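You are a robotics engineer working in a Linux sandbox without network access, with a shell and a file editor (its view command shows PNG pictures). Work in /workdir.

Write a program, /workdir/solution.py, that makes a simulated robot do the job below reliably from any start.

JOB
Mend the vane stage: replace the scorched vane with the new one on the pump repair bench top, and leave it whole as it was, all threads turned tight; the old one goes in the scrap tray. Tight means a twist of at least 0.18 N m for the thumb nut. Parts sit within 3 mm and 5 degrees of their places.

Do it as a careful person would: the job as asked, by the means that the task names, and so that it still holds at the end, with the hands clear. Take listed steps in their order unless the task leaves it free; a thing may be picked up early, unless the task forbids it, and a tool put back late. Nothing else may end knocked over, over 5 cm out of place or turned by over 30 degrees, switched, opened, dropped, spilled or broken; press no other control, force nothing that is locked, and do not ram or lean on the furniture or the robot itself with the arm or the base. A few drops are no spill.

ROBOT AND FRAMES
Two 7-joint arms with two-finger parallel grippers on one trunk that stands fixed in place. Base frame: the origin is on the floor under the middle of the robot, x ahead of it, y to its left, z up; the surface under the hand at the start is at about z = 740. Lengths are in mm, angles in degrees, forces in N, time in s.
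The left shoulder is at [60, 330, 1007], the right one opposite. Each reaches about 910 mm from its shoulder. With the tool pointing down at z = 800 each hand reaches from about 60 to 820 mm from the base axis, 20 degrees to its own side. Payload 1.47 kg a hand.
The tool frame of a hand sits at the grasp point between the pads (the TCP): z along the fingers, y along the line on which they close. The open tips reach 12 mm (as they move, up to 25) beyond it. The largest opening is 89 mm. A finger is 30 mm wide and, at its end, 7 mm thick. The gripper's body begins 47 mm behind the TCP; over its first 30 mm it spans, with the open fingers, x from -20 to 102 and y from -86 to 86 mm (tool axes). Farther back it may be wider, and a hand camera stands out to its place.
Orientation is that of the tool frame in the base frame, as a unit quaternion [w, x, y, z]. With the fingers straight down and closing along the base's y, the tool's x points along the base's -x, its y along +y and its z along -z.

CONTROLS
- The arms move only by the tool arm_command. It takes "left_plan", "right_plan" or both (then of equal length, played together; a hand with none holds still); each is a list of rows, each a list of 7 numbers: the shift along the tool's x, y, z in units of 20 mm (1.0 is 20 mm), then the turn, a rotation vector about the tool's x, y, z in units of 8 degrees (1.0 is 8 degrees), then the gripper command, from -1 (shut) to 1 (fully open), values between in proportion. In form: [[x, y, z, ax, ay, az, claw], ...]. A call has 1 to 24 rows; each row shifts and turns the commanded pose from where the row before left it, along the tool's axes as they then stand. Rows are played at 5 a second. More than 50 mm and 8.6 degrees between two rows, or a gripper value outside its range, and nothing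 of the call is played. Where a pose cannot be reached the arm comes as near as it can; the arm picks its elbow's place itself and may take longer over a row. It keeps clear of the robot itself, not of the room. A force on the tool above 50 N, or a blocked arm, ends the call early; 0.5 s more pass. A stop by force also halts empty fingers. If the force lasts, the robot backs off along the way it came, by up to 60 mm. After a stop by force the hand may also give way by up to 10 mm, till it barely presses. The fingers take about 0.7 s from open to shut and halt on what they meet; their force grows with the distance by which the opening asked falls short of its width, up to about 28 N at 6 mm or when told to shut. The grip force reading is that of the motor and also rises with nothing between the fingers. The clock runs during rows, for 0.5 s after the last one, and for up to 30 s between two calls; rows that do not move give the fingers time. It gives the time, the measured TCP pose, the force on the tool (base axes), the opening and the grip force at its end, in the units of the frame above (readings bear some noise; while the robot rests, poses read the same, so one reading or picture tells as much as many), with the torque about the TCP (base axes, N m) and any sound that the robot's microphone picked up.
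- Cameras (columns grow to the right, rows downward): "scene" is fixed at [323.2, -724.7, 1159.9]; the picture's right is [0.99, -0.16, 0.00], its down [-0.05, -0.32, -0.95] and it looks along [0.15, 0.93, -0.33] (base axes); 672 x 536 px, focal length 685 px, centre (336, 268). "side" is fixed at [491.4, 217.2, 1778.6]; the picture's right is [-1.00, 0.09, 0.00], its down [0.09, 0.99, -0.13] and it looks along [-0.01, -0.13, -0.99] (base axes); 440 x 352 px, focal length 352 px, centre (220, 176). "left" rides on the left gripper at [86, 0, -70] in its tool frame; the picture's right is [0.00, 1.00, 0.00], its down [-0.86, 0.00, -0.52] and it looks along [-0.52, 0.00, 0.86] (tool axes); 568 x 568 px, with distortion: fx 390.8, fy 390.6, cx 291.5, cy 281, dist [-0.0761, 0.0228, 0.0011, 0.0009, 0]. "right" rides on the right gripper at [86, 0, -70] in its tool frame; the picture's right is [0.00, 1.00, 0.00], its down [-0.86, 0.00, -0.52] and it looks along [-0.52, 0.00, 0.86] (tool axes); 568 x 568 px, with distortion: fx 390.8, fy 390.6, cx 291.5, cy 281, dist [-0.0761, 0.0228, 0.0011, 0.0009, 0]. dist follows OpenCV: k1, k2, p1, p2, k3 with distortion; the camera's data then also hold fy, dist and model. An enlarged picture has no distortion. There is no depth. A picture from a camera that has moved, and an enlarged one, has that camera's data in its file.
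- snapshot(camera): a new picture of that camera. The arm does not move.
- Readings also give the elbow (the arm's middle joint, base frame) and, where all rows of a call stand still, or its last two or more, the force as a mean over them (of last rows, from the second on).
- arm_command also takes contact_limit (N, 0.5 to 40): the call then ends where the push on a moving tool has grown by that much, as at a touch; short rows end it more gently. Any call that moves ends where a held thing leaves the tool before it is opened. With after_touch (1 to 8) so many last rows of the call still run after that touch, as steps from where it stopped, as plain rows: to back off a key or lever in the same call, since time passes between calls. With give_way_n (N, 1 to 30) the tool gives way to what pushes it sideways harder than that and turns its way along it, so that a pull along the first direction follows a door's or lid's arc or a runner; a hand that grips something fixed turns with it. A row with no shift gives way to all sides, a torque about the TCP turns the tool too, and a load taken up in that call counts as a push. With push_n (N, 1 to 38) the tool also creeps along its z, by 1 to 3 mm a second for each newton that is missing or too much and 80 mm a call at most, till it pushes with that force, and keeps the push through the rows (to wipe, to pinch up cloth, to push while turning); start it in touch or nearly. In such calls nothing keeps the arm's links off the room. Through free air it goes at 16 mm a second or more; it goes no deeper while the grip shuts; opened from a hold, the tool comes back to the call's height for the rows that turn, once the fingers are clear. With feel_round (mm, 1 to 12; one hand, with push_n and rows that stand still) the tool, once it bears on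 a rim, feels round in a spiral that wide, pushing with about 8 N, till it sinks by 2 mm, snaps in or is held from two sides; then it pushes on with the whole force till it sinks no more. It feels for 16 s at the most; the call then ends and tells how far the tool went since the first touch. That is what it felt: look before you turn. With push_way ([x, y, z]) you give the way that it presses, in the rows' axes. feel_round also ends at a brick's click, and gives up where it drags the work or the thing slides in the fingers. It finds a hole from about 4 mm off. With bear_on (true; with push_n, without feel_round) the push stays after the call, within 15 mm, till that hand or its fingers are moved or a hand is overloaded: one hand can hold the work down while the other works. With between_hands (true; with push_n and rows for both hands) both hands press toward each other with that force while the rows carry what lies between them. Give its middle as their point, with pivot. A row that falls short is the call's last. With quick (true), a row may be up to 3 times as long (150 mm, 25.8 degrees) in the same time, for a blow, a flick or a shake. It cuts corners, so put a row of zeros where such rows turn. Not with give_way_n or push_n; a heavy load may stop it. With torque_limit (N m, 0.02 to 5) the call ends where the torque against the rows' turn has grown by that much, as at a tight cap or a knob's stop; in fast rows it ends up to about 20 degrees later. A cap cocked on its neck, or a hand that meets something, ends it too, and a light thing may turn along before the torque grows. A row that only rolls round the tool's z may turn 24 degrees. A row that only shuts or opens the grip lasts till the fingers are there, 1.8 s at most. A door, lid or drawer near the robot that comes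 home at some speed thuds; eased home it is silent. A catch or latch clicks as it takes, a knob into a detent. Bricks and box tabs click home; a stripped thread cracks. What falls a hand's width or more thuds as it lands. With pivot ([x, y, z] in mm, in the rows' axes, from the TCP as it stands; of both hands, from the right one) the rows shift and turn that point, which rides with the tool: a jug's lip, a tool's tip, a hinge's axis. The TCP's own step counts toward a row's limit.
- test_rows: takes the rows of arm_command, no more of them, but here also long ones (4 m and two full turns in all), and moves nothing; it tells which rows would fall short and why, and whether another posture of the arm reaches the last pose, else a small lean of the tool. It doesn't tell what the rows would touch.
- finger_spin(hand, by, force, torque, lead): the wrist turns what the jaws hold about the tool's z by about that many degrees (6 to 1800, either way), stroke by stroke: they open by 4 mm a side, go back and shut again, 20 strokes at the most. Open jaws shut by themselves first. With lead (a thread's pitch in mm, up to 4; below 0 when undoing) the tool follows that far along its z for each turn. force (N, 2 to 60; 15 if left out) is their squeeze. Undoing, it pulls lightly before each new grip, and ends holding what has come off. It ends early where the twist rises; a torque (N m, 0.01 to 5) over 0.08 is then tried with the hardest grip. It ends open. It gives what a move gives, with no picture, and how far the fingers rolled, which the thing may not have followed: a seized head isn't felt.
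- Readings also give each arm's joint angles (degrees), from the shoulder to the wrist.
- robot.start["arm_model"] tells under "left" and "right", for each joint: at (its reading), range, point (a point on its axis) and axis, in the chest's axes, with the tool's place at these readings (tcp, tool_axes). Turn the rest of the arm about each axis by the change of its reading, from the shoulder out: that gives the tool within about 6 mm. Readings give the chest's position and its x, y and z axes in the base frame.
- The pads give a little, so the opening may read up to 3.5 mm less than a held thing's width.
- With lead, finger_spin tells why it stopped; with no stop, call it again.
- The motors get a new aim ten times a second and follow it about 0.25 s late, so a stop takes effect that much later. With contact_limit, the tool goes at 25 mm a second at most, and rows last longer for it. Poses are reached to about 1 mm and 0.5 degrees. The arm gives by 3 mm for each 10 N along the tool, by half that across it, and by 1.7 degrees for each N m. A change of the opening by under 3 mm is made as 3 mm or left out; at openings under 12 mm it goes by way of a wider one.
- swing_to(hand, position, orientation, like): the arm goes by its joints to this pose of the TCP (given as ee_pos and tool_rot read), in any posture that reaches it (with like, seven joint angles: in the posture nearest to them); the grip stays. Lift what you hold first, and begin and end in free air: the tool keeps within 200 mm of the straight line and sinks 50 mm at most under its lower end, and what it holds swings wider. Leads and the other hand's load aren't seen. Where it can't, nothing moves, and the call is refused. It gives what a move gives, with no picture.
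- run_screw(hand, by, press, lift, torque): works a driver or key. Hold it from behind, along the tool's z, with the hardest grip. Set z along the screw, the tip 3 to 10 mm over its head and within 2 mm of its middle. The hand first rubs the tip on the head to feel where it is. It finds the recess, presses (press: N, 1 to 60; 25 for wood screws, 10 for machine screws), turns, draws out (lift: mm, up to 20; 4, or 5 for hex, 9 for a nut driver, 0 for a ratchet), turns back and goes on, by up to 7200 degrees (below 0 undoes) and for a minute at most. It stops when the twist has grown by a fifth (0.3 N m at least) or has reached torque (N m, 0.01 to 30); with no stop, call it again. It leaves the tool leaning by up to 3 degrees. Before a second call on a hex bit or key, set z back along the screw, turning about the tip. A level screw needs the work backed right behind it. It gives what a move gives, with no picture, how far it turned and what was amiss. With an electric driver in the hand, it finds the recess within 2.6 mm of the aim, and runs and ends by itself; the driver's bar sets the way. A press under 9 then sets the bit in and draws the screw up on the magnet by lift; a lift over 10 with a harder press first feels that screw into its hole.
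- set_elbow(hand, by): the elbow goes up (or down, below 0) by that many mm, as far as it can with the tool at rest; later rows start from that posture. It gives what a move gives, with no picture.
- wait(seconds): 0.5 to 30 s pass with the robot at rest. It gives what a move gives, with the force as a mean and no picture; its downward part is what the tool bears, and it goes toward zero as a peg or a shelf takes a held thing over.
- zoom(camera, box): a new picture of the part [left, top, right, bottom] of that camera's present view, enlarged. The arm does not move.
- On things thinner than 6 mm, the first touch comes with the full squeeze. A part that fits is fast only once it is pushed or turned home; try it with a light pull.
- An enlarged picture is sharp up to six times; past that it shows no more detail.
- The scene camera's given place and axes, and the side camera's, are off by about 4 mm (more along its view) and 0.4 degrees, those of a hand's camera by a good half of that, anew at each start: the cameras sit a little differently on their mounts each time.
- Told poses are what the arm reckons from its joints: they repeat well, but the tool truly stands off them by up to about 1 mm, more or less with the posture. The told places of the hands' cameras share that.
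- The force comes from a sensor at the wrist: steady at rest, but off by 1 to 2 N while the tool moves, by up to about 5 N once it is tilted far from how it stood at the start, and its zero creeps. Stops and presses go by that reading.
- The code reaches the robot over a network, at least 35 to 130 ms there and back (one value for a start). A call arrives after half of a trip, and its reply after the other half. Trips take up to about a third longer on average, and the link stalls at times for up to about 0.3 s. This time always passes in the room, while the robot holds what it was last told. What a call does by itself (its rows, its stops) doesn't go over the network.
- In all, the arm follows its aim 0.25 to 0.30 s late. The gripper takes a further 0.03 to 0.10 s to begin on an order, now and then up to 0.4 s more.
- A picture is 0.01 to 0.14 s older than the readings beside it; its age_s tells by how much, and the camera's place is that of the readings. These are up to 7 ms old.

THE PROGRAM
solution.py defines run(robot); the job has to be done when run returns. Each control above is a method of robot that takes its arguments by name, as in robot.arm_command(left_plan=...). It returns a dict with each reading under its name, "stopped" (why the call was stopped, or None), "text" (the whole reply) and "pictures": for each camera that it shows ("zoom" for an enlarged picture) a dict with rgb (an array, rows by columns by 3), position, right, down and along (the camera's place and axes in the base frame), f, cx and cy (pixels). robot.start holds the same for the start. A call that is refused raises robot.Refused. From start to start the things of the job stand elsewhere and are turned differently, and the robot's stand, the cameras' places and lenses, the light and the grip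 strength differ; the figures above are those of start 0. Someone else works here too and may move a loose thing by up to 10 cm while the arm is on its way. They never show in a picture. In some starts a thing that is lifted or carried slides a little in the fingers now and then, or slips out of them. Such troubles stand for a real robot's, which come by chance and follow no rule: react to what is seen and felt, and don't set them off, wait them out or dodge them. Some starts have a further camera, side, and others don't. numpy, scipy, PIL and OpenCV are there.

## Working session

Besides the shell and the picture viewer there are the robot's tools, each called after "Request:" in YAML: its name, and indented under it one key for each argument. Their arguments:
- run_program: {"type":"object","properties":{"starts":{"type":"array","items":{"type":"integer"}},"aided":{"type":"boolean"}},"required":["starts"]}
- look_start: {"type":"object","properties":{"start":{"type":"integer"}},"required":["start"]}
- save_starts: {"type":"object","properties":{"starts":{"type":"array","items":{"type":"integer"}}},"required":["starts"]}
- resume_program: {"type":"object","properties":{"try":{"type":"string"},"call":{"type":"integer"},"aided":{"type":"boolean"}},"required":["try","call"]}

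Start 0 reads:
time_s: 0.0
left_ee_pos: [341.1, 192.2, 1107.9]
left_tool_rot: [0.0, 0.001, 1.0, 0.001]
left_ft_force: [0.0, 0.0, 0.0]
left_wrist_torque: [0.0, 0.0, 0.0]
left_grip_width: 88.8
left_gripper_force: 0.1
left_joint angles: [62.7, -35.6, -24.5, 121.9, -14.0, 91.1, -138.0]
left_elbow: [19.2, 457.2, 1273.0]
right_ee_pos: [384.6, -73.1, 1083.8]
right_tool_rot: [0.0, 0.0, 1.0, 0.0]
right_ft_force: [0.0, 0.0, 0.0]
right_wrist_torque: [0.0, 0.0, 0.0]
right_grip_width: 88.8
right_gripper_force: 0.1
right_joint angles: [40.9, -12.5, -2.2, 111.0, -0.5, 81.6, -141.3]
right_elbow: [52.0, -340.0, 1304.0]
chest position: [0.1, 0.1, 1007.1]
chest axes: [[1.0, 0.0004, 0.0], [-0.0004, 1.0, 0.0], [0.0, 0.0, 1.0]]
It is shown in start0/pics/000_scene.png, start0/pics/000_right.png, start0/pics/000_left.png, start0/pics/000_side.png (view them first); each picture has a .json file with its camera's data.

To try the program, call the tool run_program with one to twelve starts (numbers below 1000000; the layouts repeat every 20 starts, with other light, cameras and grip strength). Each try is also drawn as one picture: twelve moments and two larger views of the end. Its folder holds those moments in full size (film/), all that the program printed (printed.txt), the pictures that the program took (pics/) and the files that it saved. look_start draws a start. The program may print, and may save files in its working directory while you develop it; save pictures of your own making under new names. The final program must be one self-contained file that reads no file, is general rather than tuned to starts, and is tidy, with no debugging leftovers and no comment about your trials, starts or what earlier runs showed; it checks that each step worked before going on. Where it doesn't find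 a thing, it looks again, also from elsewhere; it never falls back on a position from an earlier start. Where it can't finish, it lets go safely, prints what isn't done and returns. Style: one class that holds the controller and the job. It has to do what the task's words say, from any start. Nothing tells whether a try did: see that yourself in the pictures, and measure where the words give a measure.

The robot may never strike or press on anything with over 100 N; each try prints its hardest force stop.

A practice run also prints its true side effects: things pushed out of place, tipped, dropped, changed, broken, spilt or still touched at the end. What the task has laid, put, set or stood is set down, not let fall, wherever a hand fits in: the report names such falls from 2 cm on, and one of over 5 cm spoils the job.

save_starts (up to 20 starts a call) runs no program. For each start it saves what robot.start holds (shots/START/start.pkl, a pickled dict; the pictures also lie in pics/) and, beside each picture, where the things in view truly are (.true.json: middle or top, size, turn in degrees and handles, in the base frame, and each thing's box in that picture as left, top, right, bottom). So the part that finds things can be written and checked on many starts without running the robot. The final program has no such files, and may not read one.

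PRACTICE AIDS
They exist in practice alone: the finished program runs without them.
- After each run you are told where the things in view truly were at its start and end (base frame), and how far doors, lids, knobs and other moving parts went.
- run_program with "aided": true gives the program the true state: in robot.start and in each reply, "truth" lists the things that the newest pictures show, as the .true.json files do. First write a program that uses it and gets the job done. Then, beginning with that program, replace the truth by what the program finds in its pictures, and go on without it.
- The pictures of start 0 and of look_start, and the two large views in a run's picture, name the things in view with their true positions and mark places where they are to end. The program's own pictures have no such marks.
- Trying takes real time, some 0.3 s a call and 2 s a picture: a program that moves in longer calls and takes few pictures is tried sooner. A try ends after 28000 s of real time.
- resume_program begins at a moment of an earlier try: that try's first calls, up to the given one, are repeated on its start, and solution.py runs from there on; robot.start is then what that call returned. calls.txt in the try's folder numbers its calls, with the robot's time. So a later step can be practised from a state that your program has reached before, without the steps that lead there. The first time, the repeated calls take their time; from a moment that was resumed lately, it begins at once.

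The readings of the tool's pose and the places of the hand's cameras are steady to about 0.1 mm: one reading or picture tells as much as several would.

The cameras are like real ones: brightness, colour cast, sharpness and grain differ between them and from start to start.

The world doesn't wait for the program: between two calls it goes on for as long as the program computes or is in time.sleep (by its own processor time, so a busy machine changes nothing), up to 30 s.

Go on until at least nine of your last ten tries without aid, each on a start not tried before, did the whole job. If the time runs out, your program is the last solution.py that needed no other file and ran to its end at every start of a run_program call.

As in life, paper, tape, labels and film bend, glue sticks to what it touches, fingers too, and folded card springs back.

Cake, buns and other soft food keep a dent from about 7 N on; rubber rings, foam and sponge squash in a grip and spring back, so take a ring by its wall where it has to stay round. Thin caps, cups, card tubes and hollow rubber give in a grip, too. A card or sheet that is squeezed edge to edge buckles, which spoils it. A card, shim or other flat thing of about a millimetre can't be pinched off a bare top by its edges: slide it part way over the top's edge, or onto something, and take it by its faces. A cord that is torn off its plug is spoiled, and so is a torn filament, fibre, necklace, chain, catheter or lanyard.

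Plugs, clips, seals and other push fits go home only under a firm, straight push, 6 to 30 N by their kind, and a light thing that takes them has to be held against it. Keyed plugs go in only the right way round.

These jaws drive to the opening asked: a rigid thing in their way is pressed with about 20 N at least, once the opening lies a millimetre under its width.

```bash
cd /workdir; ls -laR . | head -50; cat start0/pics/*.json; nproc; python3 --version
```

```text
.:
total 16
drwxr-xr-x  4 agent agent 4096 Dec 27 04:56 .
drwxr-xr-x 22 root  root  4096 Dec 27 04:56 ..
drwxr-xr-x  2 agent agent 4096 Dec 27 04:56 pics
drwxr-xr-x  3 agent agent 4096 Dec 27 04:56 start0

./pics:
total 8
drwxr-xr-x 2 agent agent 4096 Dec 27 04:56 .
drwxr-xr-x 4 agent agent 4096 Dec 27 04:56 ..

./start0:
total 12
drwxr-xr-x 3 agent agent 4096 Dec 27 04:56 .
drwxr-xr-x 4 agent agent 4096 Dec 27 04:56 ..
drwxr-xr-x 2 agent agent 4096 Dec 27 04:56 pics

./start0/pics:
total 1560
drwxr-xr-x 2 agent agent   4096 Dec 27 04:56 .
drwxr-xr-x 3 agent agent   4096 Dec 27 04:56 ..
-rw-r--r-- 1 agent agent    270 Jan  1  1970 000_left.json
-rw-r--r-- 1 agent agent 349304 Jan  1  1970 000_left.png
-rw-r--r-- 1 agent agent    272 Jan  1  1970 000_right.json
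-rw-r--r-- 1 agent agent 471569 Jan  1  1970 000_right.png
-rw-r--r-- 1 agent agent    197 Jan  1  1970 000_scene.json
-rw-r--r-- 1 agent agent 493494 Jan  1  1970 000_scene.png
-rw-r--r-- 1 agent agent    196 Jan  1  1970 000_side.json
-rw-r--r-- 1 agent agent 249066 Jan  1  1970 000_side.png
{"position": [255.2, 192.4, 1178.7], "right": [0.0011, 1.0, 0.0022], "down": [0.8551, -0.002, 0.5185], "along": [0.5185, 0.0013, -0.8551], "f": 390.8, "cx": 291.5, "cy": 281.0, "fy": 390.6, "dist": [-0.0761, 0.0228, 0.0011, 0.0009, 0], "model": "radial", "age_s": 0.028}{"position": [300.0, -73.1, 1153.3], "right": [-0.0005, 1.0, 0.0011], "down": [0.8553, -0.0001, 0.5182], "along": [0.5182, 0.0012, -0.8553], "f": 390.8, "cx": 291.5, "cy": 281.0, "fy": 390.6, "dist": [-0.0761, 0.0228, 0.0011, 0.0009, 0], "model": "radial", "age_s": 0.034}{"position": [323.2, -724.7, 1159.9], "right": [0.9865, -0.1638, 0.0], "down": [-0.0534, -0.3219, -0.9453], "along": [0.1548, 0.9325, -0.3263], "f": 685.1, "cx": 336.0, "cy": 268.0, "age_s": 0.053}{"position": [491.4, 217.2, 1778.6], "right": [-0.9963, 0.0862, 0.0], "down": [0.0855, 0.9876, -0.1317], "along": [-0.0114, -0.1312, -0.9913], "f": 351.8, "cx": 220.0, "cy": 176.0, "age_s": 0.067}2
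Python 3.13.15
```

View /workdir/start0/pics/000_scene.png

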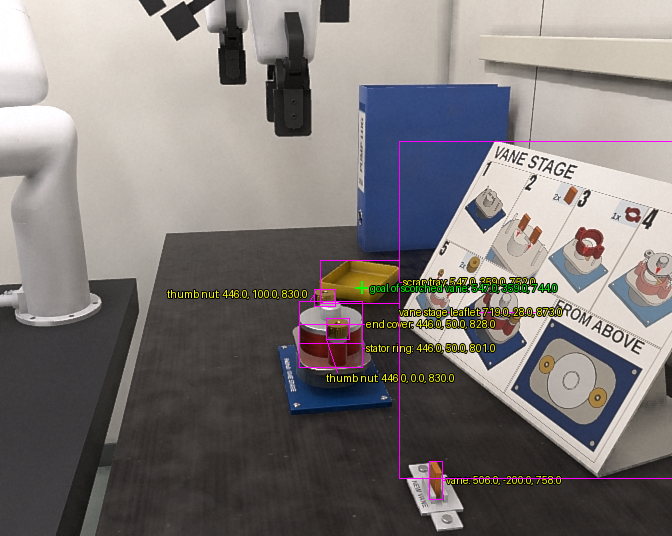

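View /workdir/start0/pics/000_right.png

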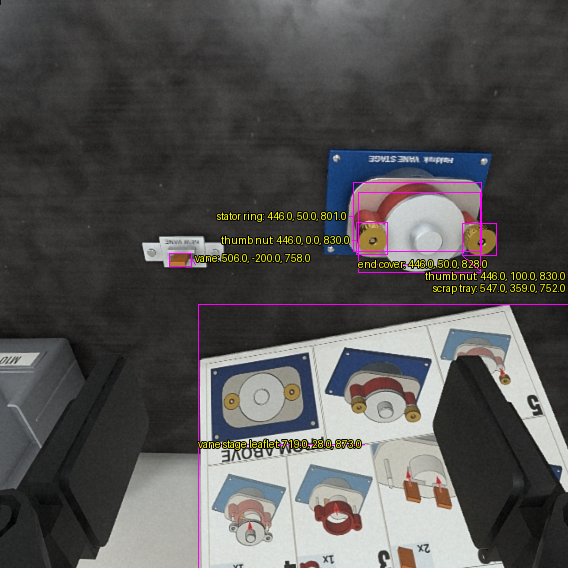

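View /workdir/start0/pics/000_left.png

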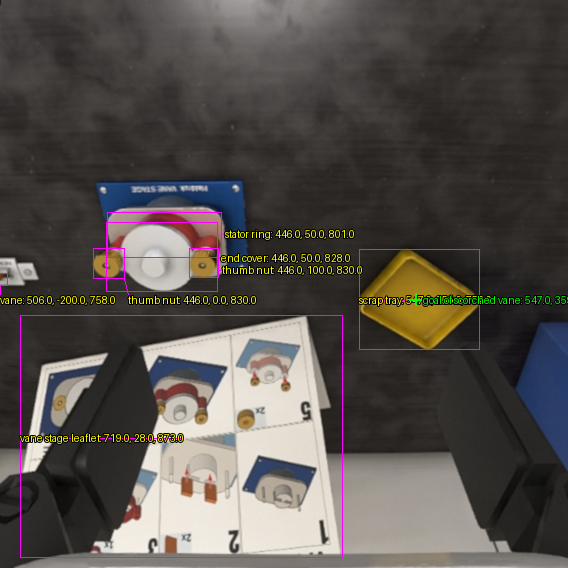

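View /workdir/start0/pics/000_side.png

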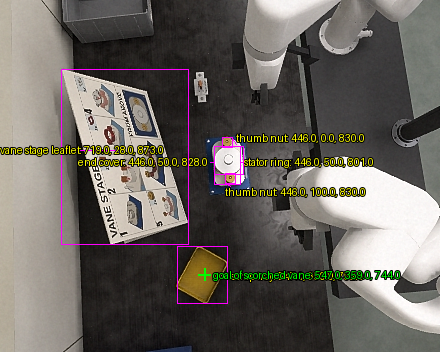

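Request:
save_starts:
  starts: [0,1,2,3,4,5,6,7,8,9,10,11,12,13,14,15,16,17,18,19]

```text
shots/0: start.pkl, pics/000_scene.true.json, pics/000_right.true.json, pics/000_left.true.json, pics/000_side.true.json
shots/1: start.pkl, pics/000_scene.true.json, pics/000_right.true.json, pics/000_left.true.json, pics/000_side.true.json
shots/2: start.pkl, pics/000_scene.true.json, pics/000_right.true.json, pics/000_left.true.json, pics/000_side.true.json
shots/3: start.pkl, pics/000_scene.true.json, pics/000_right.true.json, pics/000_left.true.json, pics/000_side.true.json
shots/4: start.pkl, pics/000_scene.true.json, pics/000_right.true.json, pics/000_left.true.json, pics/000_side.true.json
shots/5: start.pkl, pics/000_scene.true.json, pics/000_right.true.json, pics/000_left.true.json, pics/000_side.true.json
shots/6: start.pkl, pics/000_scene.true.json, pics/000_right.true.json, pics/000_left.true.json, pics/000_side.true.json
shots/7: start.pkl, pics/000_scene.true.json, pics/000_right.true.json, pics/000_left.true.json, pics/000_side.true.json
shots/8: start.pkl, pics/000_scene.true.json, pics/000_right.true.json, pics/000_left.true.json, pics/000_side.true.json
shots/9: start.pkl, pics/000_scene.true.json, pics/000_right.true.json, pics/000_left.true.json, pics/000_side.true.json
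shots/10: start.pkl, pics/000_scene.true.json, pics/000_right.true.json, pics/000_left.true.json, pics/000_side.true.json
shots/11: start.pkl, pics/000_scene.true.json, pics/000_right.true.json, pics/000_left.true.json, pics/000_side.true.json
shots/12: start.pkl, pics/000_scene.true.json, pics/000_right.true.json, pics/000_left.true.json, pics/000_side.true.json
shots/13: start.pkl, pics/000_scene.true.json, pics/000_right.true.json, pics/000_left.true.json, pics/000_side.true.json
shots/14: start.pkl, pics/000_scene.true.json, pics/000_right.true.json, pics/000_left.true.json, pics/000_side.true.json
shots/15: start.pkl, pics/000_scene.true.json, pics/000_right.true.json, pics/000_left.true.json, pics/000_side.true.json
shots/16: start.pkl, pics/000_scene.true.json, pics/000_right.true.json, pics/000_left.true.json, pics/000_side.true.json
shots/17: start.pkl, pics/000_scene.true.json, pics/000_right.true.json, pics/000_left.true.json, pics/000_side.true.json
shots/18: start.pkl, pics/000_scene.true.json, pics/000_right.true.json, pics/000_left.true.json, pics/000_side.true.json
shots/19: start.pkl, pics/000_scene.true.json, pics/000_right.true.json, pics/000_left.true.json, pics/000_side.true.json
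```

```bash
cd /workdir; ls -R shots/0; for f in shots/0/pics/*.true.json; do echo $f; cat $f; echo; done; python3 -c "
import pickle
d=pickle.load(open('shots/0/start.pkl','rb'))
for k,v in d.items():
    if k=='pictures':
        for c,p in v.items(): print(c,{a:(b.shape if a=='rgb' else b) for a,b in p.items()})
    else: print(k,repr(v))
"
```

```text
shots/0:
pics
start.pkl

shots/0/pics:
000_left.json
000_left.png
000_left.true.json
000_right.json
000_right.png
000_right.true.json
000_scene.json
000_scene.png
000_scene.true.json
000_side.json
000_side.png
000_side.true.json
shots/0/pics/000_left.true.json
{"time_s": 0.0, "things": [{"name": "vane", "centre": [506.0, -200.0, 758.0], "size": [18.0, 6.0, 29.0], "yaw": -90.0, "tilt": 0, "foot_top_z": [744.0, 773.0], "box": [-7, 273, 7, 285]}, {"name": "stator ring", "centre": [446.0, 50.0, 801.0], "size": [122.0, 78.0, 30.0], "yaw": -90.0, "tilt": 0, "foot_top_z": [786.0, 816.0], "box": [107, 212, 221, 257]}, {"name": "end cover", "centre": [446.0, 50.0, 828.0], "size": [122.0, 78.0, 24.0], "yaw": -90.0, "tilt": 0, "foot_top_z": [816.0, 840.0], "box": [106, 222, 217, 291]}, {"name": "thumb nut", "centre": [446.0, 100.0, 830.0], "size": [26.0, 25.0, 14.0], "yaw": -90.0, "tilt": 0, "foot_top_z": [823.0, 837.0], "box": [189, 248, 218, 277]}, {"name": "thumb nut", "centre": [446.0, 0.0, 830.0], "size": [26.0, 25.0, 14.0], "yaw": -90.0, "tilt": 0, "foot_top_z": [823.0, 837.0], "box": [93, 248, 124, 278]}, {"name": "scrap", "top": [547.0, 359.0, 744.0], "size": [124.0, 94.0], "yaw": -123.0}, {"name": "vane stage leaflet", "centre": [719.0, 28.0, 873.0], "size": [420.0, 193.0, 265.0], "yaw": -77.0, "tilt": 0, "foot_top_z": [740.0, 1005.0], "box": [20, 315, 342, 557]}, {"name": "scrap tray", "centre": [547.0, 359.0, 752.0],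 "size": [130.0, 100.0, 25.0], "yaw": -123.0, "tilt": 0, "foot_top_z": [740.0, 765.0], "box": [359, 249, 479, 349]}]}
shots/0/pics/000_right.true.json
{"time_s": 0.0, "things": [{"name": "vane", "centre": [506.0, -200.0, 758.0], "size": [18.0, 6.0, 29.0], "yaw": -90.0, "tilt": 0, "foot_top_z": [744.0, 773.0], "box": [169, 253, 191, 266]}, {"name": "stator ring", "centre": [446.0, 50.0, 801.0], "size": [122.0, 78.0, 30.0], "yaw": -90.0, "tilt": 0, "foot_top_z": [786.0, 816.0], "box": [353, 182, 481, 251]}, {"name": "end cover", "centre": [446.0, 50.0, 828.0], "size": [122.0, 78.0, 24.0], "yaw": -90.0, "tilt": 0, "foot_top_z": [816.0, 840.0], "box": [358, 192, 480, 272]}, {"name": "thumb nut", "centre": [446.0, 100.0, 830.0], "size": [26.0, 25.0, 14.0], "yaw": -90.0, "tilt": 0, "foot_top_z": [823.0, 837.0], "box": [462, 223, 496, 255]}, {"name": "thumb nut", "centre": [446.0, 0.0, 830.0], "size": [26.0, 25.0, 14.0], "yaw": -90.0, "tilt": 0, "foot_top_z": [823.0, 837.0], "box": [356, 222, 387, 254]}, {"name": "scrap", "top": [547.0, 359.0, 744.0], "size": [124.0, 94.0], "yaw": -123.0}, {"name": "vane stage leaflet", "centre": [719.0, 28.0, 873.0], "size": [420.0, 193.0, 265.0], "yaw": -77.0, "tilt": 0, "foot_top_z": [740.0, 1005.0], "box": [198, 304, 590, 580]}, {"name": "scrap tray", "centre": [547.0, 359.0, 752.0], "size": [130.0, 100.0, 25.0], "yaw": -123.0, "tilt": 0, "foot_top_z": [740.0, 765.0], "box": [568, 265, 591, 312]}]}
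shots/0/pics/000_scene.true.json
{"time_s": 0.0, "things": [{"name": "vane", "centre": [506.0, -200.0, 758.0], "size": [18.0, 6.0, 29.0], "yaw": -90.0, "tilt": 0, "foot_top_z": [744.0, 773.0], "box": [429, 461, 442, 499]}, {"name": "stator ring", "centre": [446.0, 50.0, 801.0], "size": [122.0, 78.0, 30.0], "yaw": -90.0, "tilt": 0, "foot_top_z": [786.0, 816.0], "box": [299, 324, 362, 367]}, {"name": "end cover", "centre": [446.0, 50.0, 828.0], "size": [122.0, 78.0, 24.0], "yaw": -90.0, "tilt": 0, "foot_top_z": [816.0, 840.0], "box": [299, 301, 362, 343]}, {"name": "thumb nut", "centre": [446.0, 100.0, 830.0], "size": [26.0, 25.0, 14.0], "yaw": -90.0, "tilt": 0, "foot_top_z": [823.0, 837.0], "box": [314, 289, 335, 306]}, {"name": "thumb nut", "centre": [446.0, 0.0, 830.0], "size": [26.0, 25.0, 14.0], "yaw": -90.0, "tilt": 0, "foot_top_z": [823.0, 837.0], "box": [326, 318, 349, 339]}, {"name": "scrap", "top": [547.0, 359.0, 744.0], "size": [124.0, 94.0], "yaw": -123.0}, {"name": "vane stage leaflet", "centre": [719.0, 28.0, 873.0], "size": [420.0, 193.0, 265.0], "yaw": -77.0, "tilt": 0, "foot_top_z": [740.0, 1005.0], "box": [399, 141, 672, 478]}, {"name": "scrap tray", "centre": [547.0, 359.0, 752.0], "size": [130.0, 100.0, 25.0], "yaw": -123.0, "tilt": 0, "foot_top_z": [740.0, 765.0], "box": [320, 260, 399, 303]}]}
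shots/0/pics/000_side.true.json
{"time_s": 0.0, "things": [{"name": "vane", "centre": [506.0, -200.0, 758.0], "size": [18.0, 6.0, 29.0], "yaw": -90.0, "tilt": 0, "foot_top_z": [744.0, 773.0]}, {"name": "stator ring", "centre": [446.0, 50.0, 801.0], "size": [122.0, 78.0, 30.0], "yaw": -90.0, "tilt": 0, "foot_top_z": [786.0, 816.0], "box": [214, 146, 240, 184]}, {"name": "end cover", "centre": [446.0, 50.0, 828.0], "size": [122.0, 78.0, 24.0], "yaw": -90.0, "tilt": 0, "foot_top_z": [816.0, 840.0], "box": [214, 146, 243, 174]}, {"name": "thumb nut", "centre": [446.0, 100.0, 830.0], "size": [26.0, 25.0, 14.0], "yaw": -90.0, "tilt": 0, "foot_top_z": [823.0, 837.0], "box": [225, 173, 235, 183]}, {"name": "thumb nut", "centre": [446.0, 0.0, 830.0], "size": [26.0, 25.0, 14.0], "yaw": -90.0, "tilt": 0, "foot_top_z": [823.0, 837.0], "box": [222, 137, 232, 147]}, {"name": "scrap", "top": [547.0, 359.0, 744.0], "size": [124.0, 94.0], "yaw": -123.0}, {"name": "vane stage leaflet", "centre": [719.0, 28.0, 873.0], "size": [420.0, 193.0, 265.0], "yaw": -77.0, "tilt": 0, "foot_top_z": [740.0, 1005.0], "box": [61, 69, 188, 244]}, {"name": "scrap tray", "centre": [547.0, 359.0, 752.0], "size": [130.0, 100.0, 25.0], "yaw": -123.0, "tilt": 0, "foot_top_z": [740.0, 765.0], "box": [177, 246, 227, 303]}]}
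stopped None
text 'time_s: 0.0\nleft_ee_pos: [341.1, 192.2, 1107.9]\nleft_tool_rot: [0.0, 0.001, 1.0, 0.001]\nleft_ft_force: [0.0, 0.0, 0.0]\nleft_wrist_torque: [0.0, 0.0, 0.0]\nleft_grip_width: 88.8\nleft_gripper_force: 0.1\nleft_joint angles: [62.7, -35.6, -24.5, 121.9, -14.0, 91.1, -138.0]\nleft_elbow: [19.2, 457.2, 1273.0]\nright_ee_pos: [384.6, -73.1, 1083.8]\nright_tool_rot: [0.0, 0.0, 1.0, 0.0]\nright_ft_force: [0.0, 0.0, 0.0]\nright_wrist_torque: [0.0, 0.0, 0.0]\nright_grip_width: 88.8\nright_gripper_force: 0.1\nright_joint angles: [40.9, -12.5, -2.2, 111.0, -0.5, 81.6, -141.3]\nright_elbow: [52.0, -340.0, 1304.0]\nchest position: [0.1, 0.1, 1007.1]\nchest axes: [[1.0, 0.0004, 0.0], [-0.0004, 1.0, 0.0], [0.0, 0.0, 1.0]]'
time_s 0.0
left_ee_pos [341.1, 192.2, 1107.9]
left_tool_rot [0.0, 0.001, 1.0, 0.001]
left_ft_force [0.0, 0.0, 0.0]
left_wrist_torque [0.0, 0.0, 0.0]
left_grip_width 88.8
left_gripper_force 0.1
left_joint angles [62.7, -35.6, -24.5, 121.9, -14.0, 91.1, -138.0]
left_elbow [19.2, 457.2, 1273.0]
right_ee_pos [384.6, -73.1, 1083.8]
right_tool_rot [0.0, 0.0, 1.0, 0.0]
right_ft_force [0.0, 0.0, 0.0]
right_wrist_torque [0.0, 0.0, 0.0]
right_grip_width 88.8
right_gripper_force 0.1
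right_joint angles [40.9, -12.5, -2.2, 111.0, -0.5, 81.6, -141.3]
right_elbow [52.0, -340.0, 1304.0]
chest position [0.1, 0.1, 1007.1]
chest axes [[1.0, 0.0004, 0.0], [-0.0004, 1.0, 0.0], [0.0, 0.0, 1.0]]
scene {'position': array([ 323.2, -724.7, 1159.9]), 'right': array([ 0.9865, -0.1638,  0.    ]), 'down': array([-0.0534, -0.3219, -0.9453]), 'along': array([ 0.1548,  0.9325, -0.3263]), 'f': 685.1, 'cx': 336.0, 'cy': 268.0, 'age_s': 0.053, 'rgb': (536, 672, 3)}
right {'position': array([ 300. ,  -73.1, 1153.3]), 'right': array([-5.0e-04,  1.0e+00,  1.1e-03]), 'down': array([ 8.553e-01, -1.000e-04,  5.182e-01]), 'along': array([ 0.5182,  0.0012, -0.8553]), 'f': 390.8, 'cx': 291.5, 'cy': 281.0, 'fy': 390.6, 'dist': array([-0.0761,  0.0228,  0.0011,  0.0009,  0.    ]), 'model': 'radial', 'age_s': 0.034, 'rgb': (568, 568, 3)}
left {'position': array([ 255.2,  192.4, 1178.7]), 'right': array([0.0011, 1.    , 0.0022]), 'down': array([ 0.8551, -0.002 ,  0.5185]), 'along': array([ 0.5185,  0.0013, -0.8551]), 'f': 390.8, 'cx': 291.5, 'cy': 281.0, 'fy': 390.6, 'dist': array([-0.0761,  0.0228,  0.0011,  0.0009,  0.    ]), 'model': 'radial', 'age_s': 0.028, 'rgb': (568, 568, 3)}
side {'position': array([ 491.4,  217.2, 1778.6]), 'right': array([-0.9963,  0.0862,  0.    ]), 'down': array([ 0.0855,  0.9876, -0.1317]), 'along': array([-0.0114, -0.1312, -0.9913]), 'f': 351.8, 'cx': 220.0, 'cy': 176.0, 'age_s': 0.067, 'rgb': (352, 440, 3)}
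arm_model {'left': {'at': [62.69, -35.62, -24.53, 121.95, -14.04, 91.15, -138.02], 'range': [[-175.0, 175.0], [-116.0, 118.0], [-175.0, 175.0], [-3.0, 181.0], [-175.0, 175.0], [-95.0, 178.0], [-175.0, 175.0]], 'point': [[60.0, 330.0, 0.0], [60.0, 330.0, 0.0], [-18.3, 481.6, 238.2], [18.9, 457.1, 266.0], [284.6, 242.6, 347.8], [284.6, 242.6, 347.8], [341.0, 191.8, 250.8]], 'axis': [[0.0, 0.0, -1.0], [0.8886, 0.4587, 0.0], [0.2672, -0.5175, -0.8129], [0.6536, 0.7172, -0.2418], [-0.7423, 0.6698, -0.0194], [0.6699, 0.7424, 0.0008], [-0.0001, -0.001, 1.0]], 'slides': [False, False, False, False, False, False, False], 'tcp': [341.0, 191.9, 101.0], 'tool_axes': [[-1.0, 0.0014, -0.0001], [0.0014, 1.0, 0.001], [0.0001, 0.001, -1.0]]}, 'right': {'at': [40.85, -12.53, -2.21, 110.98, -0.48, 81.56, -141.26], 'range': [[-175.0, 175.0], [-116.0, 118.0], [-175.0, 175.0], [-3.0, 181.0], [-175.0, 175.0], [-95.0, 178.0], [-175.0, 175.0]], 'point': [[60.0, -330.0, 0.0], [60.0, -330.0, 0.0], [11.9, -371.6, 286.0], [52.0, -339.6, 297.4], [325.4, -120.9, 323.7], [325.4, -120.9, 323.7], [384.7, -73.3, 226.7]], 'axis': [[0.0, 0.0, 1.0], [-0.6541, 0.7564, 0.0], [-0.1641, -0.1419, 0.9762], [-0.6251, 0.7805, 0.0084], [0.7713, 0.6193, -0.1471], [-0.6261, 0.7797, 0.0], [-0.0003, -0.0002, -1.0]], 'slides': [False, False, False, False, False, False, False], 'tcp': [384.6, -73.3, 76.9], 'tool_axes': [[-1.0, -0.0004, 0.0003], [-0.0004, 1.0, -0.0002], [-0.0003, -0.0002, -1.0]]}}
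```

```bash
cd /workdir; cat > summ.py <<'E'
import json,glob,pickle
for s in range(20):
    th={}
    for f in glob.glob(f'shots/{s}/pics/*.true.json'):
        for t in json.load(open(f))['things']:
            k=(t['name'],tuple(t.get('centre',t.get('top'))))
            th[k]=t
    d=pickle.load(open(f'shots/{s}/start.pkl','rb'))
    print('==',s,list(d['pictures']),d['left_ee_pos'],d['right_ee_pos'],d['chest position'], d['pictures']['scene']['position'])
    for k,t in sorted(th.items()):
        if t['name']=='scrap': continue
        print('   ',t['name'],k[1],t['size'],t['yaw'],t.get('foot_top_z'))
E
python3 summ.py
python3 -c "
from PIL import Image
for cam,(w,h) in dict(scene=(672,536),left=(568,568),right=(568,568)).items():
  for b in range(2):
    W=Image.new('RGB',(w*4,h*3))
    for i in range(10):
        W.paste(Image.open(f'shots/{b*10+i}/pics/000_{cam}.png'),((i%4)*w,(i//4)*h))
    W.resize((W.width*3//4,W.height*3//4)).save(f'm_{cam}{b}.png')
"
```

```text
== 0 ['scene', 'right', 'left', 'side'] [341.1, 192.2, 1107.9] [384.6, -73.1, 1083.8] [0.1, 0.1, 1007.1] [ 323.2 -724.7 1159.9]
    end cover (446.0, 50.0, 828.0) [122.0, 78.0, 24.0] -90.0 [816.0, 840.0]
    scrap tray (547.0, 359.0, 752.0) [130.0, 100.0, 25.0] -123.0 [740.0, 765.0]
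    stator ring (446.0, 50.0, 801.0) [122.0, 78.0, 30.0] -90.0 [786.0, 816.0]
    thumb nut (446.0, 0.0, 830.0) [26.0, 25.0, 14.0] -90.0 [823.0, 837.0]
    thumb nut (446.0, 100.0, 830.0) [26.0, 25.0, 14.0] -90.0 [823.0, 837.0]
    vane (506.0, -200.0, 758.0) [18.0, 6.0, 29.0] -90.0 [744.0, 773.0]
    vane stage leaflet (719.0, 28.0, 873.0) [420.0, 193.0, 265.0] -77.0 [740.0, 1005.0]
== 1 ['scene', 'right', 'left', 'side'] [381.3, 262.3, 1104.3] [380.1, -93.8, 1089.6] [-0.1, -0.0, 1007.1] [ 262.  -740.6 1084.4]
    end cover (546.0, 50.0, 828.0) [122.0, 78.0, 24.0] -90.0 [816.0, 840.0]
    scrap tray (476.0, 346.0, 752.0) [130.0, 100.0, 25.0] -68.0 [740.0, 765.0]
    stator ring (546.0, 50.0, 801.0) [122.0, 78.0, 30.0] -90.0 [786.0, 816.0]
    thumb nut (546.0, 0.0, 830.0) [26.0, 25.0, 14.0] -90.0 [823.0, 837.0]
    thumb nut (546.0, 100.0, 830.0) [26.0, 25.0, 14.0] -90.0 [823.0, 837.0]
    vane (606.0, -200.0, 758.0) [18.0, 6.0, 29.0] -90.0 [744.0, 773.0]
== 2 ['scene', 'right', 'left', 'side'] [352.9, 170.3, 1119.7] [448.7, -115.6, 1048.7] [-0.1, 0.1, 1006.9] [ 208.4  875.  1208.2]
    end cover (446.0, 50.0, 828.0) [122.0, 78.0, 24.0] -90.0 [816.0, 840.0]
    scrap tray (391.0, 334.0, 752.0) [130.0, 100.0, 25.0] -64.0 [740.0, 765.0]
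    stator ring (446.0, 50.0, 801.0) [122.0, 78.0, 30.0] -90.0 [786.0, 816.0]
    thumb nut (446.0, 0.0, 830.0) [26.0, 25.0, 14.0] -90.0 [823.0, 837.0]
    thumb nut (446.0, 100.0, 830.0) [26.0, 25.0, 14.0] -90.0 [823.0, 837.0]
    vane (506.0, -200.0, 758.0) [18.0, 6.0, 29.0] -90.0 [744.0, 773.0]
    vane stage leaflet (666.0, 126.0, 873.0) [420.0, 193.0, 265.0] -92.0 [740.0, 1005.0]
== 3 ['scene', 'right', 'left', 'side'] [412.8, 210.1, 1020.5] [446.3, -122.2, 1058.0] [0.2, 0.1, 1007.1] [  87.2 -700.3 1129.2]
    end cover (496.0, 0.0, 828.0) [122.0, 78.0, 24.0] -90.0 [816.0, 840.0]
    scrap tray (486.0, 325.0, 752.0) [130.0, 100.0, 25.0] -70.0 [740.0, 765.0]
    stator ring (496.0, 0.0, 801.0) [122.0, 78.0, 30.0] -90.0 [786.0, 816.0]
    thumb nut (496.0, -50.0, 830.0) [26.0, 25.0, 14.0] -90.0 [823.0, 837.0]
    thumb nut (496.0, 50.0, 830.0) [26.0, 25.0, 14.0] -90.0 [823.0, 837.0]
    vane (556.0, -250.0, 758.0) [18.0, 6.0, 29.0] -90.0 [744.0, 773.0]
    vane stage leaflet (759.0, -41.0, 873.0) [420.0, 193.0, 265.0] -76.0 [740.0, 1005.0]
== 4 ['scene', 'right', 'left', 'side'] [381.4, 88.9, 1062.7] [401.3, -231.0, 1078.5] [0.1, 0.1, 1007.0] [ -150.7 -1023.2  1154.7]
    end cover (546.0, -100.0, 828.0) [122.0, 78.0, 24.0] -90.0 [816.0, 840.0]
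    scrap tray (573.0, 181.0, 752.0) [130.0, 100.0, 25.0] -108.0 [740.0, 765.0]
    stator ring (546.0, -100.0, 801.0) [122.0, 78.0, 30.0] -90.0 [786.0, 816.0]
    thumb nut (546.0, -150.0, 830.0) [26.0, 25.0, 14.0] -90.0 [823.0, 837.0]
    thumb nut (546.0, -50.0, 830.0) [26.0, 25.0, 14.0] -90.0 [823.0, 837.0]
    vane (606.0, -350.0, 758.0) [18.0, 6.0, 29.0] -90.0 [744.0, 773.0]
== 5 ['scene', 'right', 'left', 'side'] [372.7, 121.3, 1074.6] [405.2, -222.9, 1100.3] [-0.0, 0.2, 1006.8] [ 149.8 -767.5 1200.4]
    end cover (496.0, -100.0, 828.0) [122.0, 78.0, 24.0] -90.0 [816.0, 840.0]
    scrap tray (539.0, 199.0, 752.0) [130.0, 100.0, 25.0] -61.0 [740.0, 765.0]
    stator ring (496.0, -100.0, 801.0) [122.0, 78.0, 30.0] -90.0 [786.0, 816.0]
    thumb nut (496.0, -150.0, 830.0) [26.0, 25.0, 14.0] -90.0 [823.0, 837.0]
    thumb nut (496.0, -50.0, 830.0) [26.0, 25.0, 14.0] -90.0 [823.0, 837.0]
    vane (556.0, -350.0, 758.0) [18.0, 6.0, 29.0] -90.0 [744.0, 773.0]
== 6 ['scene', 'right', 'left', 'side'] [434.8, 158.1, 1050.1] [396.1, -238.5, 1077.2] [-0.0, 0.2, 1007.1] [ 122.6  741.8 1112.3]
    end cover (496.0, -50.0, 828.0) [122.0, 78.0, 24.0] -90.0 [816.0, 840.0]
    scrap tray (620.0, 261.0, 752.0) [130.0, 100.0, 25.0] -68.0 [740.0, 765.0]
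    stator ring (496.0, -50.0, 801.0) [122.0, 78.0, 30.0] -90.0 [786.0, 816.0]
    thumb nut (496.0, -100.0, 830.0) [26.0, 25.0, 14.0] -90.0 [823.0, 837.0]
    thumb nut (496.0, 0.0, 830.0) [26.0, 25.0, 14.0] -90.0 [823.0, 837.0]
    vane (556.0, -300.0, 758.0) [18.0, 6.0, 29.0] -90.0 [744.0, 773.0]
== 7 ['scene', 'right', 'left', 'side'] [357.6, 159.0, 1087.2] [360.1, -153.6, 1123.8] [0.1, 0.1, 1006.8] [ 211.5  766.4 1138.5]
    end cover (596.0, 50.0, 828.0) [122.0, 78.0, 24.0] -90.0 [816.0, 840.0]
    scrap tray (556.0, 280.0, 752.0) [130.0, 100.0, 25.0] -63.0 [740.0, 765.0]
    stator ring (596.0, 50.0, 801.0) [122.0, 78.0, 30.0] -90.0 [786.0, 816.0]
    thumb nut (596.0, 0.0, 830.0) [26.0, 25.0, 14.0] -90.0 [823.0, 837.0]
    thumb nut (596.0, 100.0, 830.0) [26.0, 25.0, 14.0] -90.0 [823.0, 837.0]
    vane (656.0, -200.0, 758.0) [18.0, 6.0, 29.0] -90.0 [744.0, 773.0]
== 8 ['scene', 'right', 'left', 'side'] [430.8, 168.5, 1027.4] [362.0, -149.3, 1123.7] [-0.0, 0.1, 1007.1] [  21.2 -621.3 1253.9]
    end cover (496.0, -50.0, 828.0) [122.0, 78.0, 24.0] -90.0 [816.0, 840.0]
    scrap tray (522.0, 239.0, 752.0) [130.0, 100.0, 25.0] -97.0 [740.0, 765.0]
    stator ring (496.0, -50.0, 801.0) [122.0, 78.0, 30.0] -90.0 [786.0, 816.0]
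    thumb nut (496.0, -100.0, 830.0) [26.0, 25.0, 14.0] -90.0 [823.0, 837.0]
    thumb nut (496.0, 0.0, 830.0) [26.0, 25.0, 14.0] -90.0 [823.0, 837.0]
    vane (556.0, -300.0, 758.0) [18.0, 6.0, 29.0] -90.0 [744.0, 773.0]
    vane stage leaflet (743.0, -74.0, 873.0) [420.0, 193.0, 265.0] -93.0 [740.0, 1005.0]
== 9 ['scene', 'right', 'left', 'side'] [371.3, 124.1, 1096.7] [429.0, -250.1, 1100.2] [-0.1, -0.1, 1007.0] [  67.8  645.1 1147.5]
    end cover (546.0, -100.0, 828.0) [122.0, 78.0, 24.0] -90.0 [816.0, 840.0]
    scrap tray (568.0, 200.0, 752.0) [130.0, 100.0, 25.0] -100.0 [740.0, 765.0]
    stator ring (546.0, -100.0, 801.0) [122.0, 78.0, 30.0] -90.0 [786.0, 816.0]
    thumb nut (546.0, -150.0, 830.0) [26.0, 25.0, 14.0] -90.0 [823.0, 837.0]
    thumb nut (546.0, -50.0, 830.0) [26.0, 25.0, 14.0] -90.0 [823.0, 837.0]
    vane (606.0, -350.0, 758.0) [18.0, 6.0, 29.0] -90.0 [744.0, 773.0]
    vane stage leaflet (756.0, -170.0, 873.0) [420.0, 193.0, 265.0] -91.0 [740.0, 1005.0]
== 10 ['scene', 'right', 'left', 'side'] [416.6, 201.7, 1088.2] [441.2, -138.0, 1045.1] [0.1, 0.1, 1006.9] [ 231.4 -761.2 1130.2]
    end cover (496.0, 0.0, 828.0) [122.0, 78.0, 24.0] -90.0 [816.0, 840.0]
    scrap tray (575.0, 281.0, 752.0) [130.0, 100.0, 25.0] -81.0 [740.0, 765.0]
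    stator ring (496.0, 0.0, 801.0) [122.0, 78.0, 30.0] -90.0 [786.0, 816.0]
    thumb nut (496.0, -50.0, 830.0) [26.0, 25.0, 14.0] -90.0 [823.0, 837.0]
    thumb nut (496.0, 50.0, 830.0) [26.0, 25.0, 14.0] -90.0 [823.0, 837.0]
    vane (556.0, -250.0, 758.0) [18.0, 6.0, 29.0] -90.0 [744.0, 773.0]
    vane stage leaflet (751.0, -83.0, 873.0) [420.0, 193.0, 265.0] -75.0 [740.0, 1005.0]
== 11 ['scene', 'right', 'left', 'side'] [430.8, 168.7, 1058.1] [402.4, -228.5, 1069.0] [0.1, 0.0, 1007.0] [ 130.6  775.8 1089.1]
    end cover (496.0, -50.0, 828.0) [122.0, 78.0, 24.0] -90.0 [816.0, 840.0]
    scrap tray (543.0, 270.0, 752.0) [130.0, 100.0, 25.0] -113.0 [740.0, 765.0]
    stator ring (496.0, -50.0, 801.0) [122.0, 78.0, 30.0] -90.0 [786.0, 816.0]
    thumb nut (496.0, -100.0, 830.0) [26.0, 25.0, 14.0] -90.0 [823.0, 837.0]
    thumb nut (496.0, 0.0, 830.0) [26.0, 25.0, 14.0] -90.0 [823.0, 837.0]
    vane (556.0, -300.0, 758.0) [18.0, 6.0, 29.0] -90.0 [744.0, 773.0]
    vane stage leaflet (736.0, -107.0, 873.0) [420.0, 193.0, 265.0] -93.0 [740.0, 1005.0]
== 12 ['scene', 'right', 'left', 'side'] [390.2, 248.8, 1104.6] [442.2, -138.6, 1058.3] [-0.0, -0.0, 1006.9] [  48.2  715.2 1166.4]
    end cover (446.0, 50.0, 828.0) [122.0, 78.0, 24.0] -90.0 [816.0, 840.0]
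    scrap tray (471.0, 275.0, 752.0) [130.0, 100.0, 25.0] -81.0 [740.0, 765.0]
    stator ring (446.0, 50.0, 801.0) [122.0, 78.0, 30.0] -90.0 [786.0, 816.0]
    thumb nut (446.0, 0.0, 830.0) [26.0, 25.0, 14.0] -90.0 [823.0, 837.0]
    thumb nut (446.0, 100.0, 830.0) [26.0, 25.0, 14.0] -90.0 [823.0, 837.0]
    vane (506.0, -200.0, 758.0) [18.0, 6.0, 29.0] -90.0 [744.0, 773.0]
    vane stage leaflet (738.0, 64.0, 873.0) [420.0, 193.0, 265.0] -78.0 [740.0, 1005.0]
== 13 ['scene', 'right', 'left', 'side'] [439.4, 145.1, 1056.6] [412.9, -208.0, 1074.9] [0.1, -0.1, 1006.9] [  -85.8 -1011.8  1177.6]
    end cover (446.0, 0.0, 828.0) [122.0, 78.0, 24.0] -90.0 [816.0, 840.0]
    scrap tray (484.0, 239.0, 752.0) [130.0, 100.0, 25.0] -79.0 [740.0, 765.0]
    stator ring (446.0, 0.0, 801.0) [122.0, 78.0, 30.0] -90.0 [786.0, 816.0]
    thumb nut (446.0, -50.0, 830.0) [26.0, 25.0, 14.0] -90.0 [823.0, 837.0]
    thumb nut (446.0, 50.0, 830.0) [26.0, 25.0, 14.0] -90.0 [823.0, 837.0]
    vane (506.0, -250.0, 758.0) [18.0, 6.0, 29.0] -90.0 [744.0, 773.0]
    vane stage leaflet (704.0, -47.0, 873.0) [420.0, 193.0, 265.0] -79.0 [740.0, 1005.0]
== 14 ['scene', 'right', 'left', 'side'] [466.1, 216.4, 1048.4] [369.2, -130.8, 1092.8] [-0.1, 0.1, 1007.0] [ -14.3  634.8 1264.3]
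    end cover (446.0, 50.0, 828.0) [122.0, 78.0, 24.0] -90.0 [816.0, 840.0]
    scrap tray (624.0, 248.0, 752.0) [130.0, 100.0, 25.0] -91.0 [740.0, 765.0]
    stator ring (446.0, 50.0, 801.0) [122.0, 78.0, 30.0] -90.0 [786.0, 816.0]
    thumb nut (446.0, 0.0, 830.0) [26.0, 25.0, 14.0] -90.0 [823.0, 837.0]
    thumb nut (446.0, 100.0, 830.0) [26.0, 25.0, 14.0] -90.0 [823.0, 837.0]
    vane (506.0, -200.0, 758.0) [18.0, 6.0, 29.0] -90.0 [744.0, 773.0]
    vane stage leaflet (639.0, -73.0, 873.0) [420.0, 193.0, 265.0] -88.0 [740.0, 1005.0]
== 15 ['scene', 'right', 'left', 'side'] [425.5, 260.1, 1032.9] [368.9, -131.3, 1109.4] [-0.1, 0.2, 1007.0] [ 465.3  833.3 1241.8]
    end cover (496.0, 50.0, 828.0) [122.0, 78.0, 24.0] -90.0 [816.0, 840.0]
    scrap tray (438.0, 266.0, 752.0) [130.0, 100.0, 25.0] -122.0 [740.0, 765.0]
    stator ring (496.0, 50.0, 801.0) [122.0, 78.0, 30.0] -90.0 [786.0, 816.0]
    thumb nut (496.0, 0.0, 830.0) [26.0, 25.0, 14.0] -90.0 [823.0, 837.0]
    thumb nut (496.0, 100.0, 830.0) [26.0, 25.0, 14.0] -90.0 [823.0, 837.0]
    vane (556.0, -200.0, 758.0) [18.0, 6.0, 29.0] -90.0 [744.0, 773.0]
== 16 ['scene', 'right', 'left', 'side'] [372.1, 121.8, 1071.6] [429.9, -171.7, 1031.4] [-0.1, -0.1, 1007.0] [   3.8 -926.8 1218.6]
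    end cover (596.0, 0.0, 828.0) [122.0, 78.0, 24.0] -90.0 [816.0, 840.0]
    scrap tray (628.0, 274.0, 752.0) [130.0, 100.0, 25.0] -103.0 [740.0, 765.0]
    stator ring (596.0, 0.0, 801.0) [122.0, 78.0, 30.0] -90.0 [786.0, 816.0]
    thumb nut (596.0, -50.0, 830.0) [26.0, 25.0, 14.0] -90.0 [823.0, 837.0]
    thumb nut (596.0, 50.0, 830.0) [26.0, 25.0, 14.0] -90.0 [823.0, 837.0]
    vane (656.0, -250.0, 758.0) [18.0, 6.0, 29.0] -90.0 [744.0, 773.0]
== 17 ['scene', 'right', 'left', 'side'] [399.8, 233.3, 1076.1] [386.7, -62.4, 1099.8] [-0.1, 0.0, 1007.0] [   7.2  756.8 1180.6]
    end cover (446.0, 100.0, 828.0) [122.0, 78.0, 24.0] -90.0 [816.0, 840.0]
    scrap tray (609.0, 316.0, 752.0) [130.0, 100.0, 25.0] -88.0 [740.0, 765.0]
    stator ring (446.0, 100.0, 801.0) [122.0, 78.0, 30.0] -90.0 [786.0, 816.0]
    thumb nut (446.0, 50.0, 830.0) [26.0, 25.0, 14.0] -90.0 [823.0, 837.0]
    thumb nut (446.0, 150.0, 830.0) [26.0, 25.0, 14.0] -90.0 [823.0, 837.0]
    vane (506.0, -150.0, 758.0) [18.0, 6.0, 29.0] -90.0 [744.0, 773.0]
    vane stage leaflet (718.0, -6.0, 873.0) [420.0, 193.0, 265.0] -95.0 [740.0, 1005.0]
== 18 ['scene', 'right', 'left', 'side'] [440.0, 143.9, 1043.0] [405.2, -223.0, 1077.6] [-0.0, -0.0, 1007.0] [  16.4  593.7 1190.3]
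    end cover (446.0, -50.0, 828.0) [122.0, 78.0, 24.0] -90.0 [816.0, 840.0]
    scrap tray (474.0, 169.0, 752.0) [130.0, 100.0, 25.0] -99.0 [740.0, 765.0]
    stator ring (446.0, -50.0, 801.0) [122.0, 78.0, 30.0] -90.0 [786.0, 816.0]
    thumb nut (446.0, -100.0, 830.0) [26.0, 25.0, 14.0] -90.0 [823.0, 837.0]
    thumb nut (446.0, 0.0, 830.0) [26.0, 25.0, 14.0] -90.0 [823.0, 837.0]
    vane (506.0, -300.0, 758.0) [18.0, 6.0, 29.0] -90.0 [744.0, 773.0]
    vane stage leaflet (692.0, -138.0, 873.0) [420.0, 193.0, 265.0] -103.0 [740.0, 1005.0]
== 19 ['scene', 'right', 'left', 'side'] [420.7, 192.7, 1046.9] [372.4, -123.0, 1125.7] [-0.1, 0.1, 1006.9] [ 171.3  831.4 1176.3]
    end cover (446.0, 50.0, 828.0) [122.0, 78.0, 24.0] -90.0 [816.0, 840.0]
    scrap tray (610.0, 315.0, 752.0) [130.0, 100.0, 25.0] -94.0 [740.0, 765.0]
    stator ring (446.0, 50.0, 801.0) [122.0, 78.0, 30.0] -90.0 [786.0, 816.0]
    thumb nut (446.0, 0.0, 830.0) [26.0, 25.0, 14.0] -90.0 [823.0, 837.0]
    thumb nut (446.0, 100.0, 830.0) [26.0, 25.0, 14.0] -90.0 [823.0, 837.0]
    vane (506.0, -200.0, 758.0) [18.0, 6.0, 29.0] -90.0 [744.0, 773.0]
```

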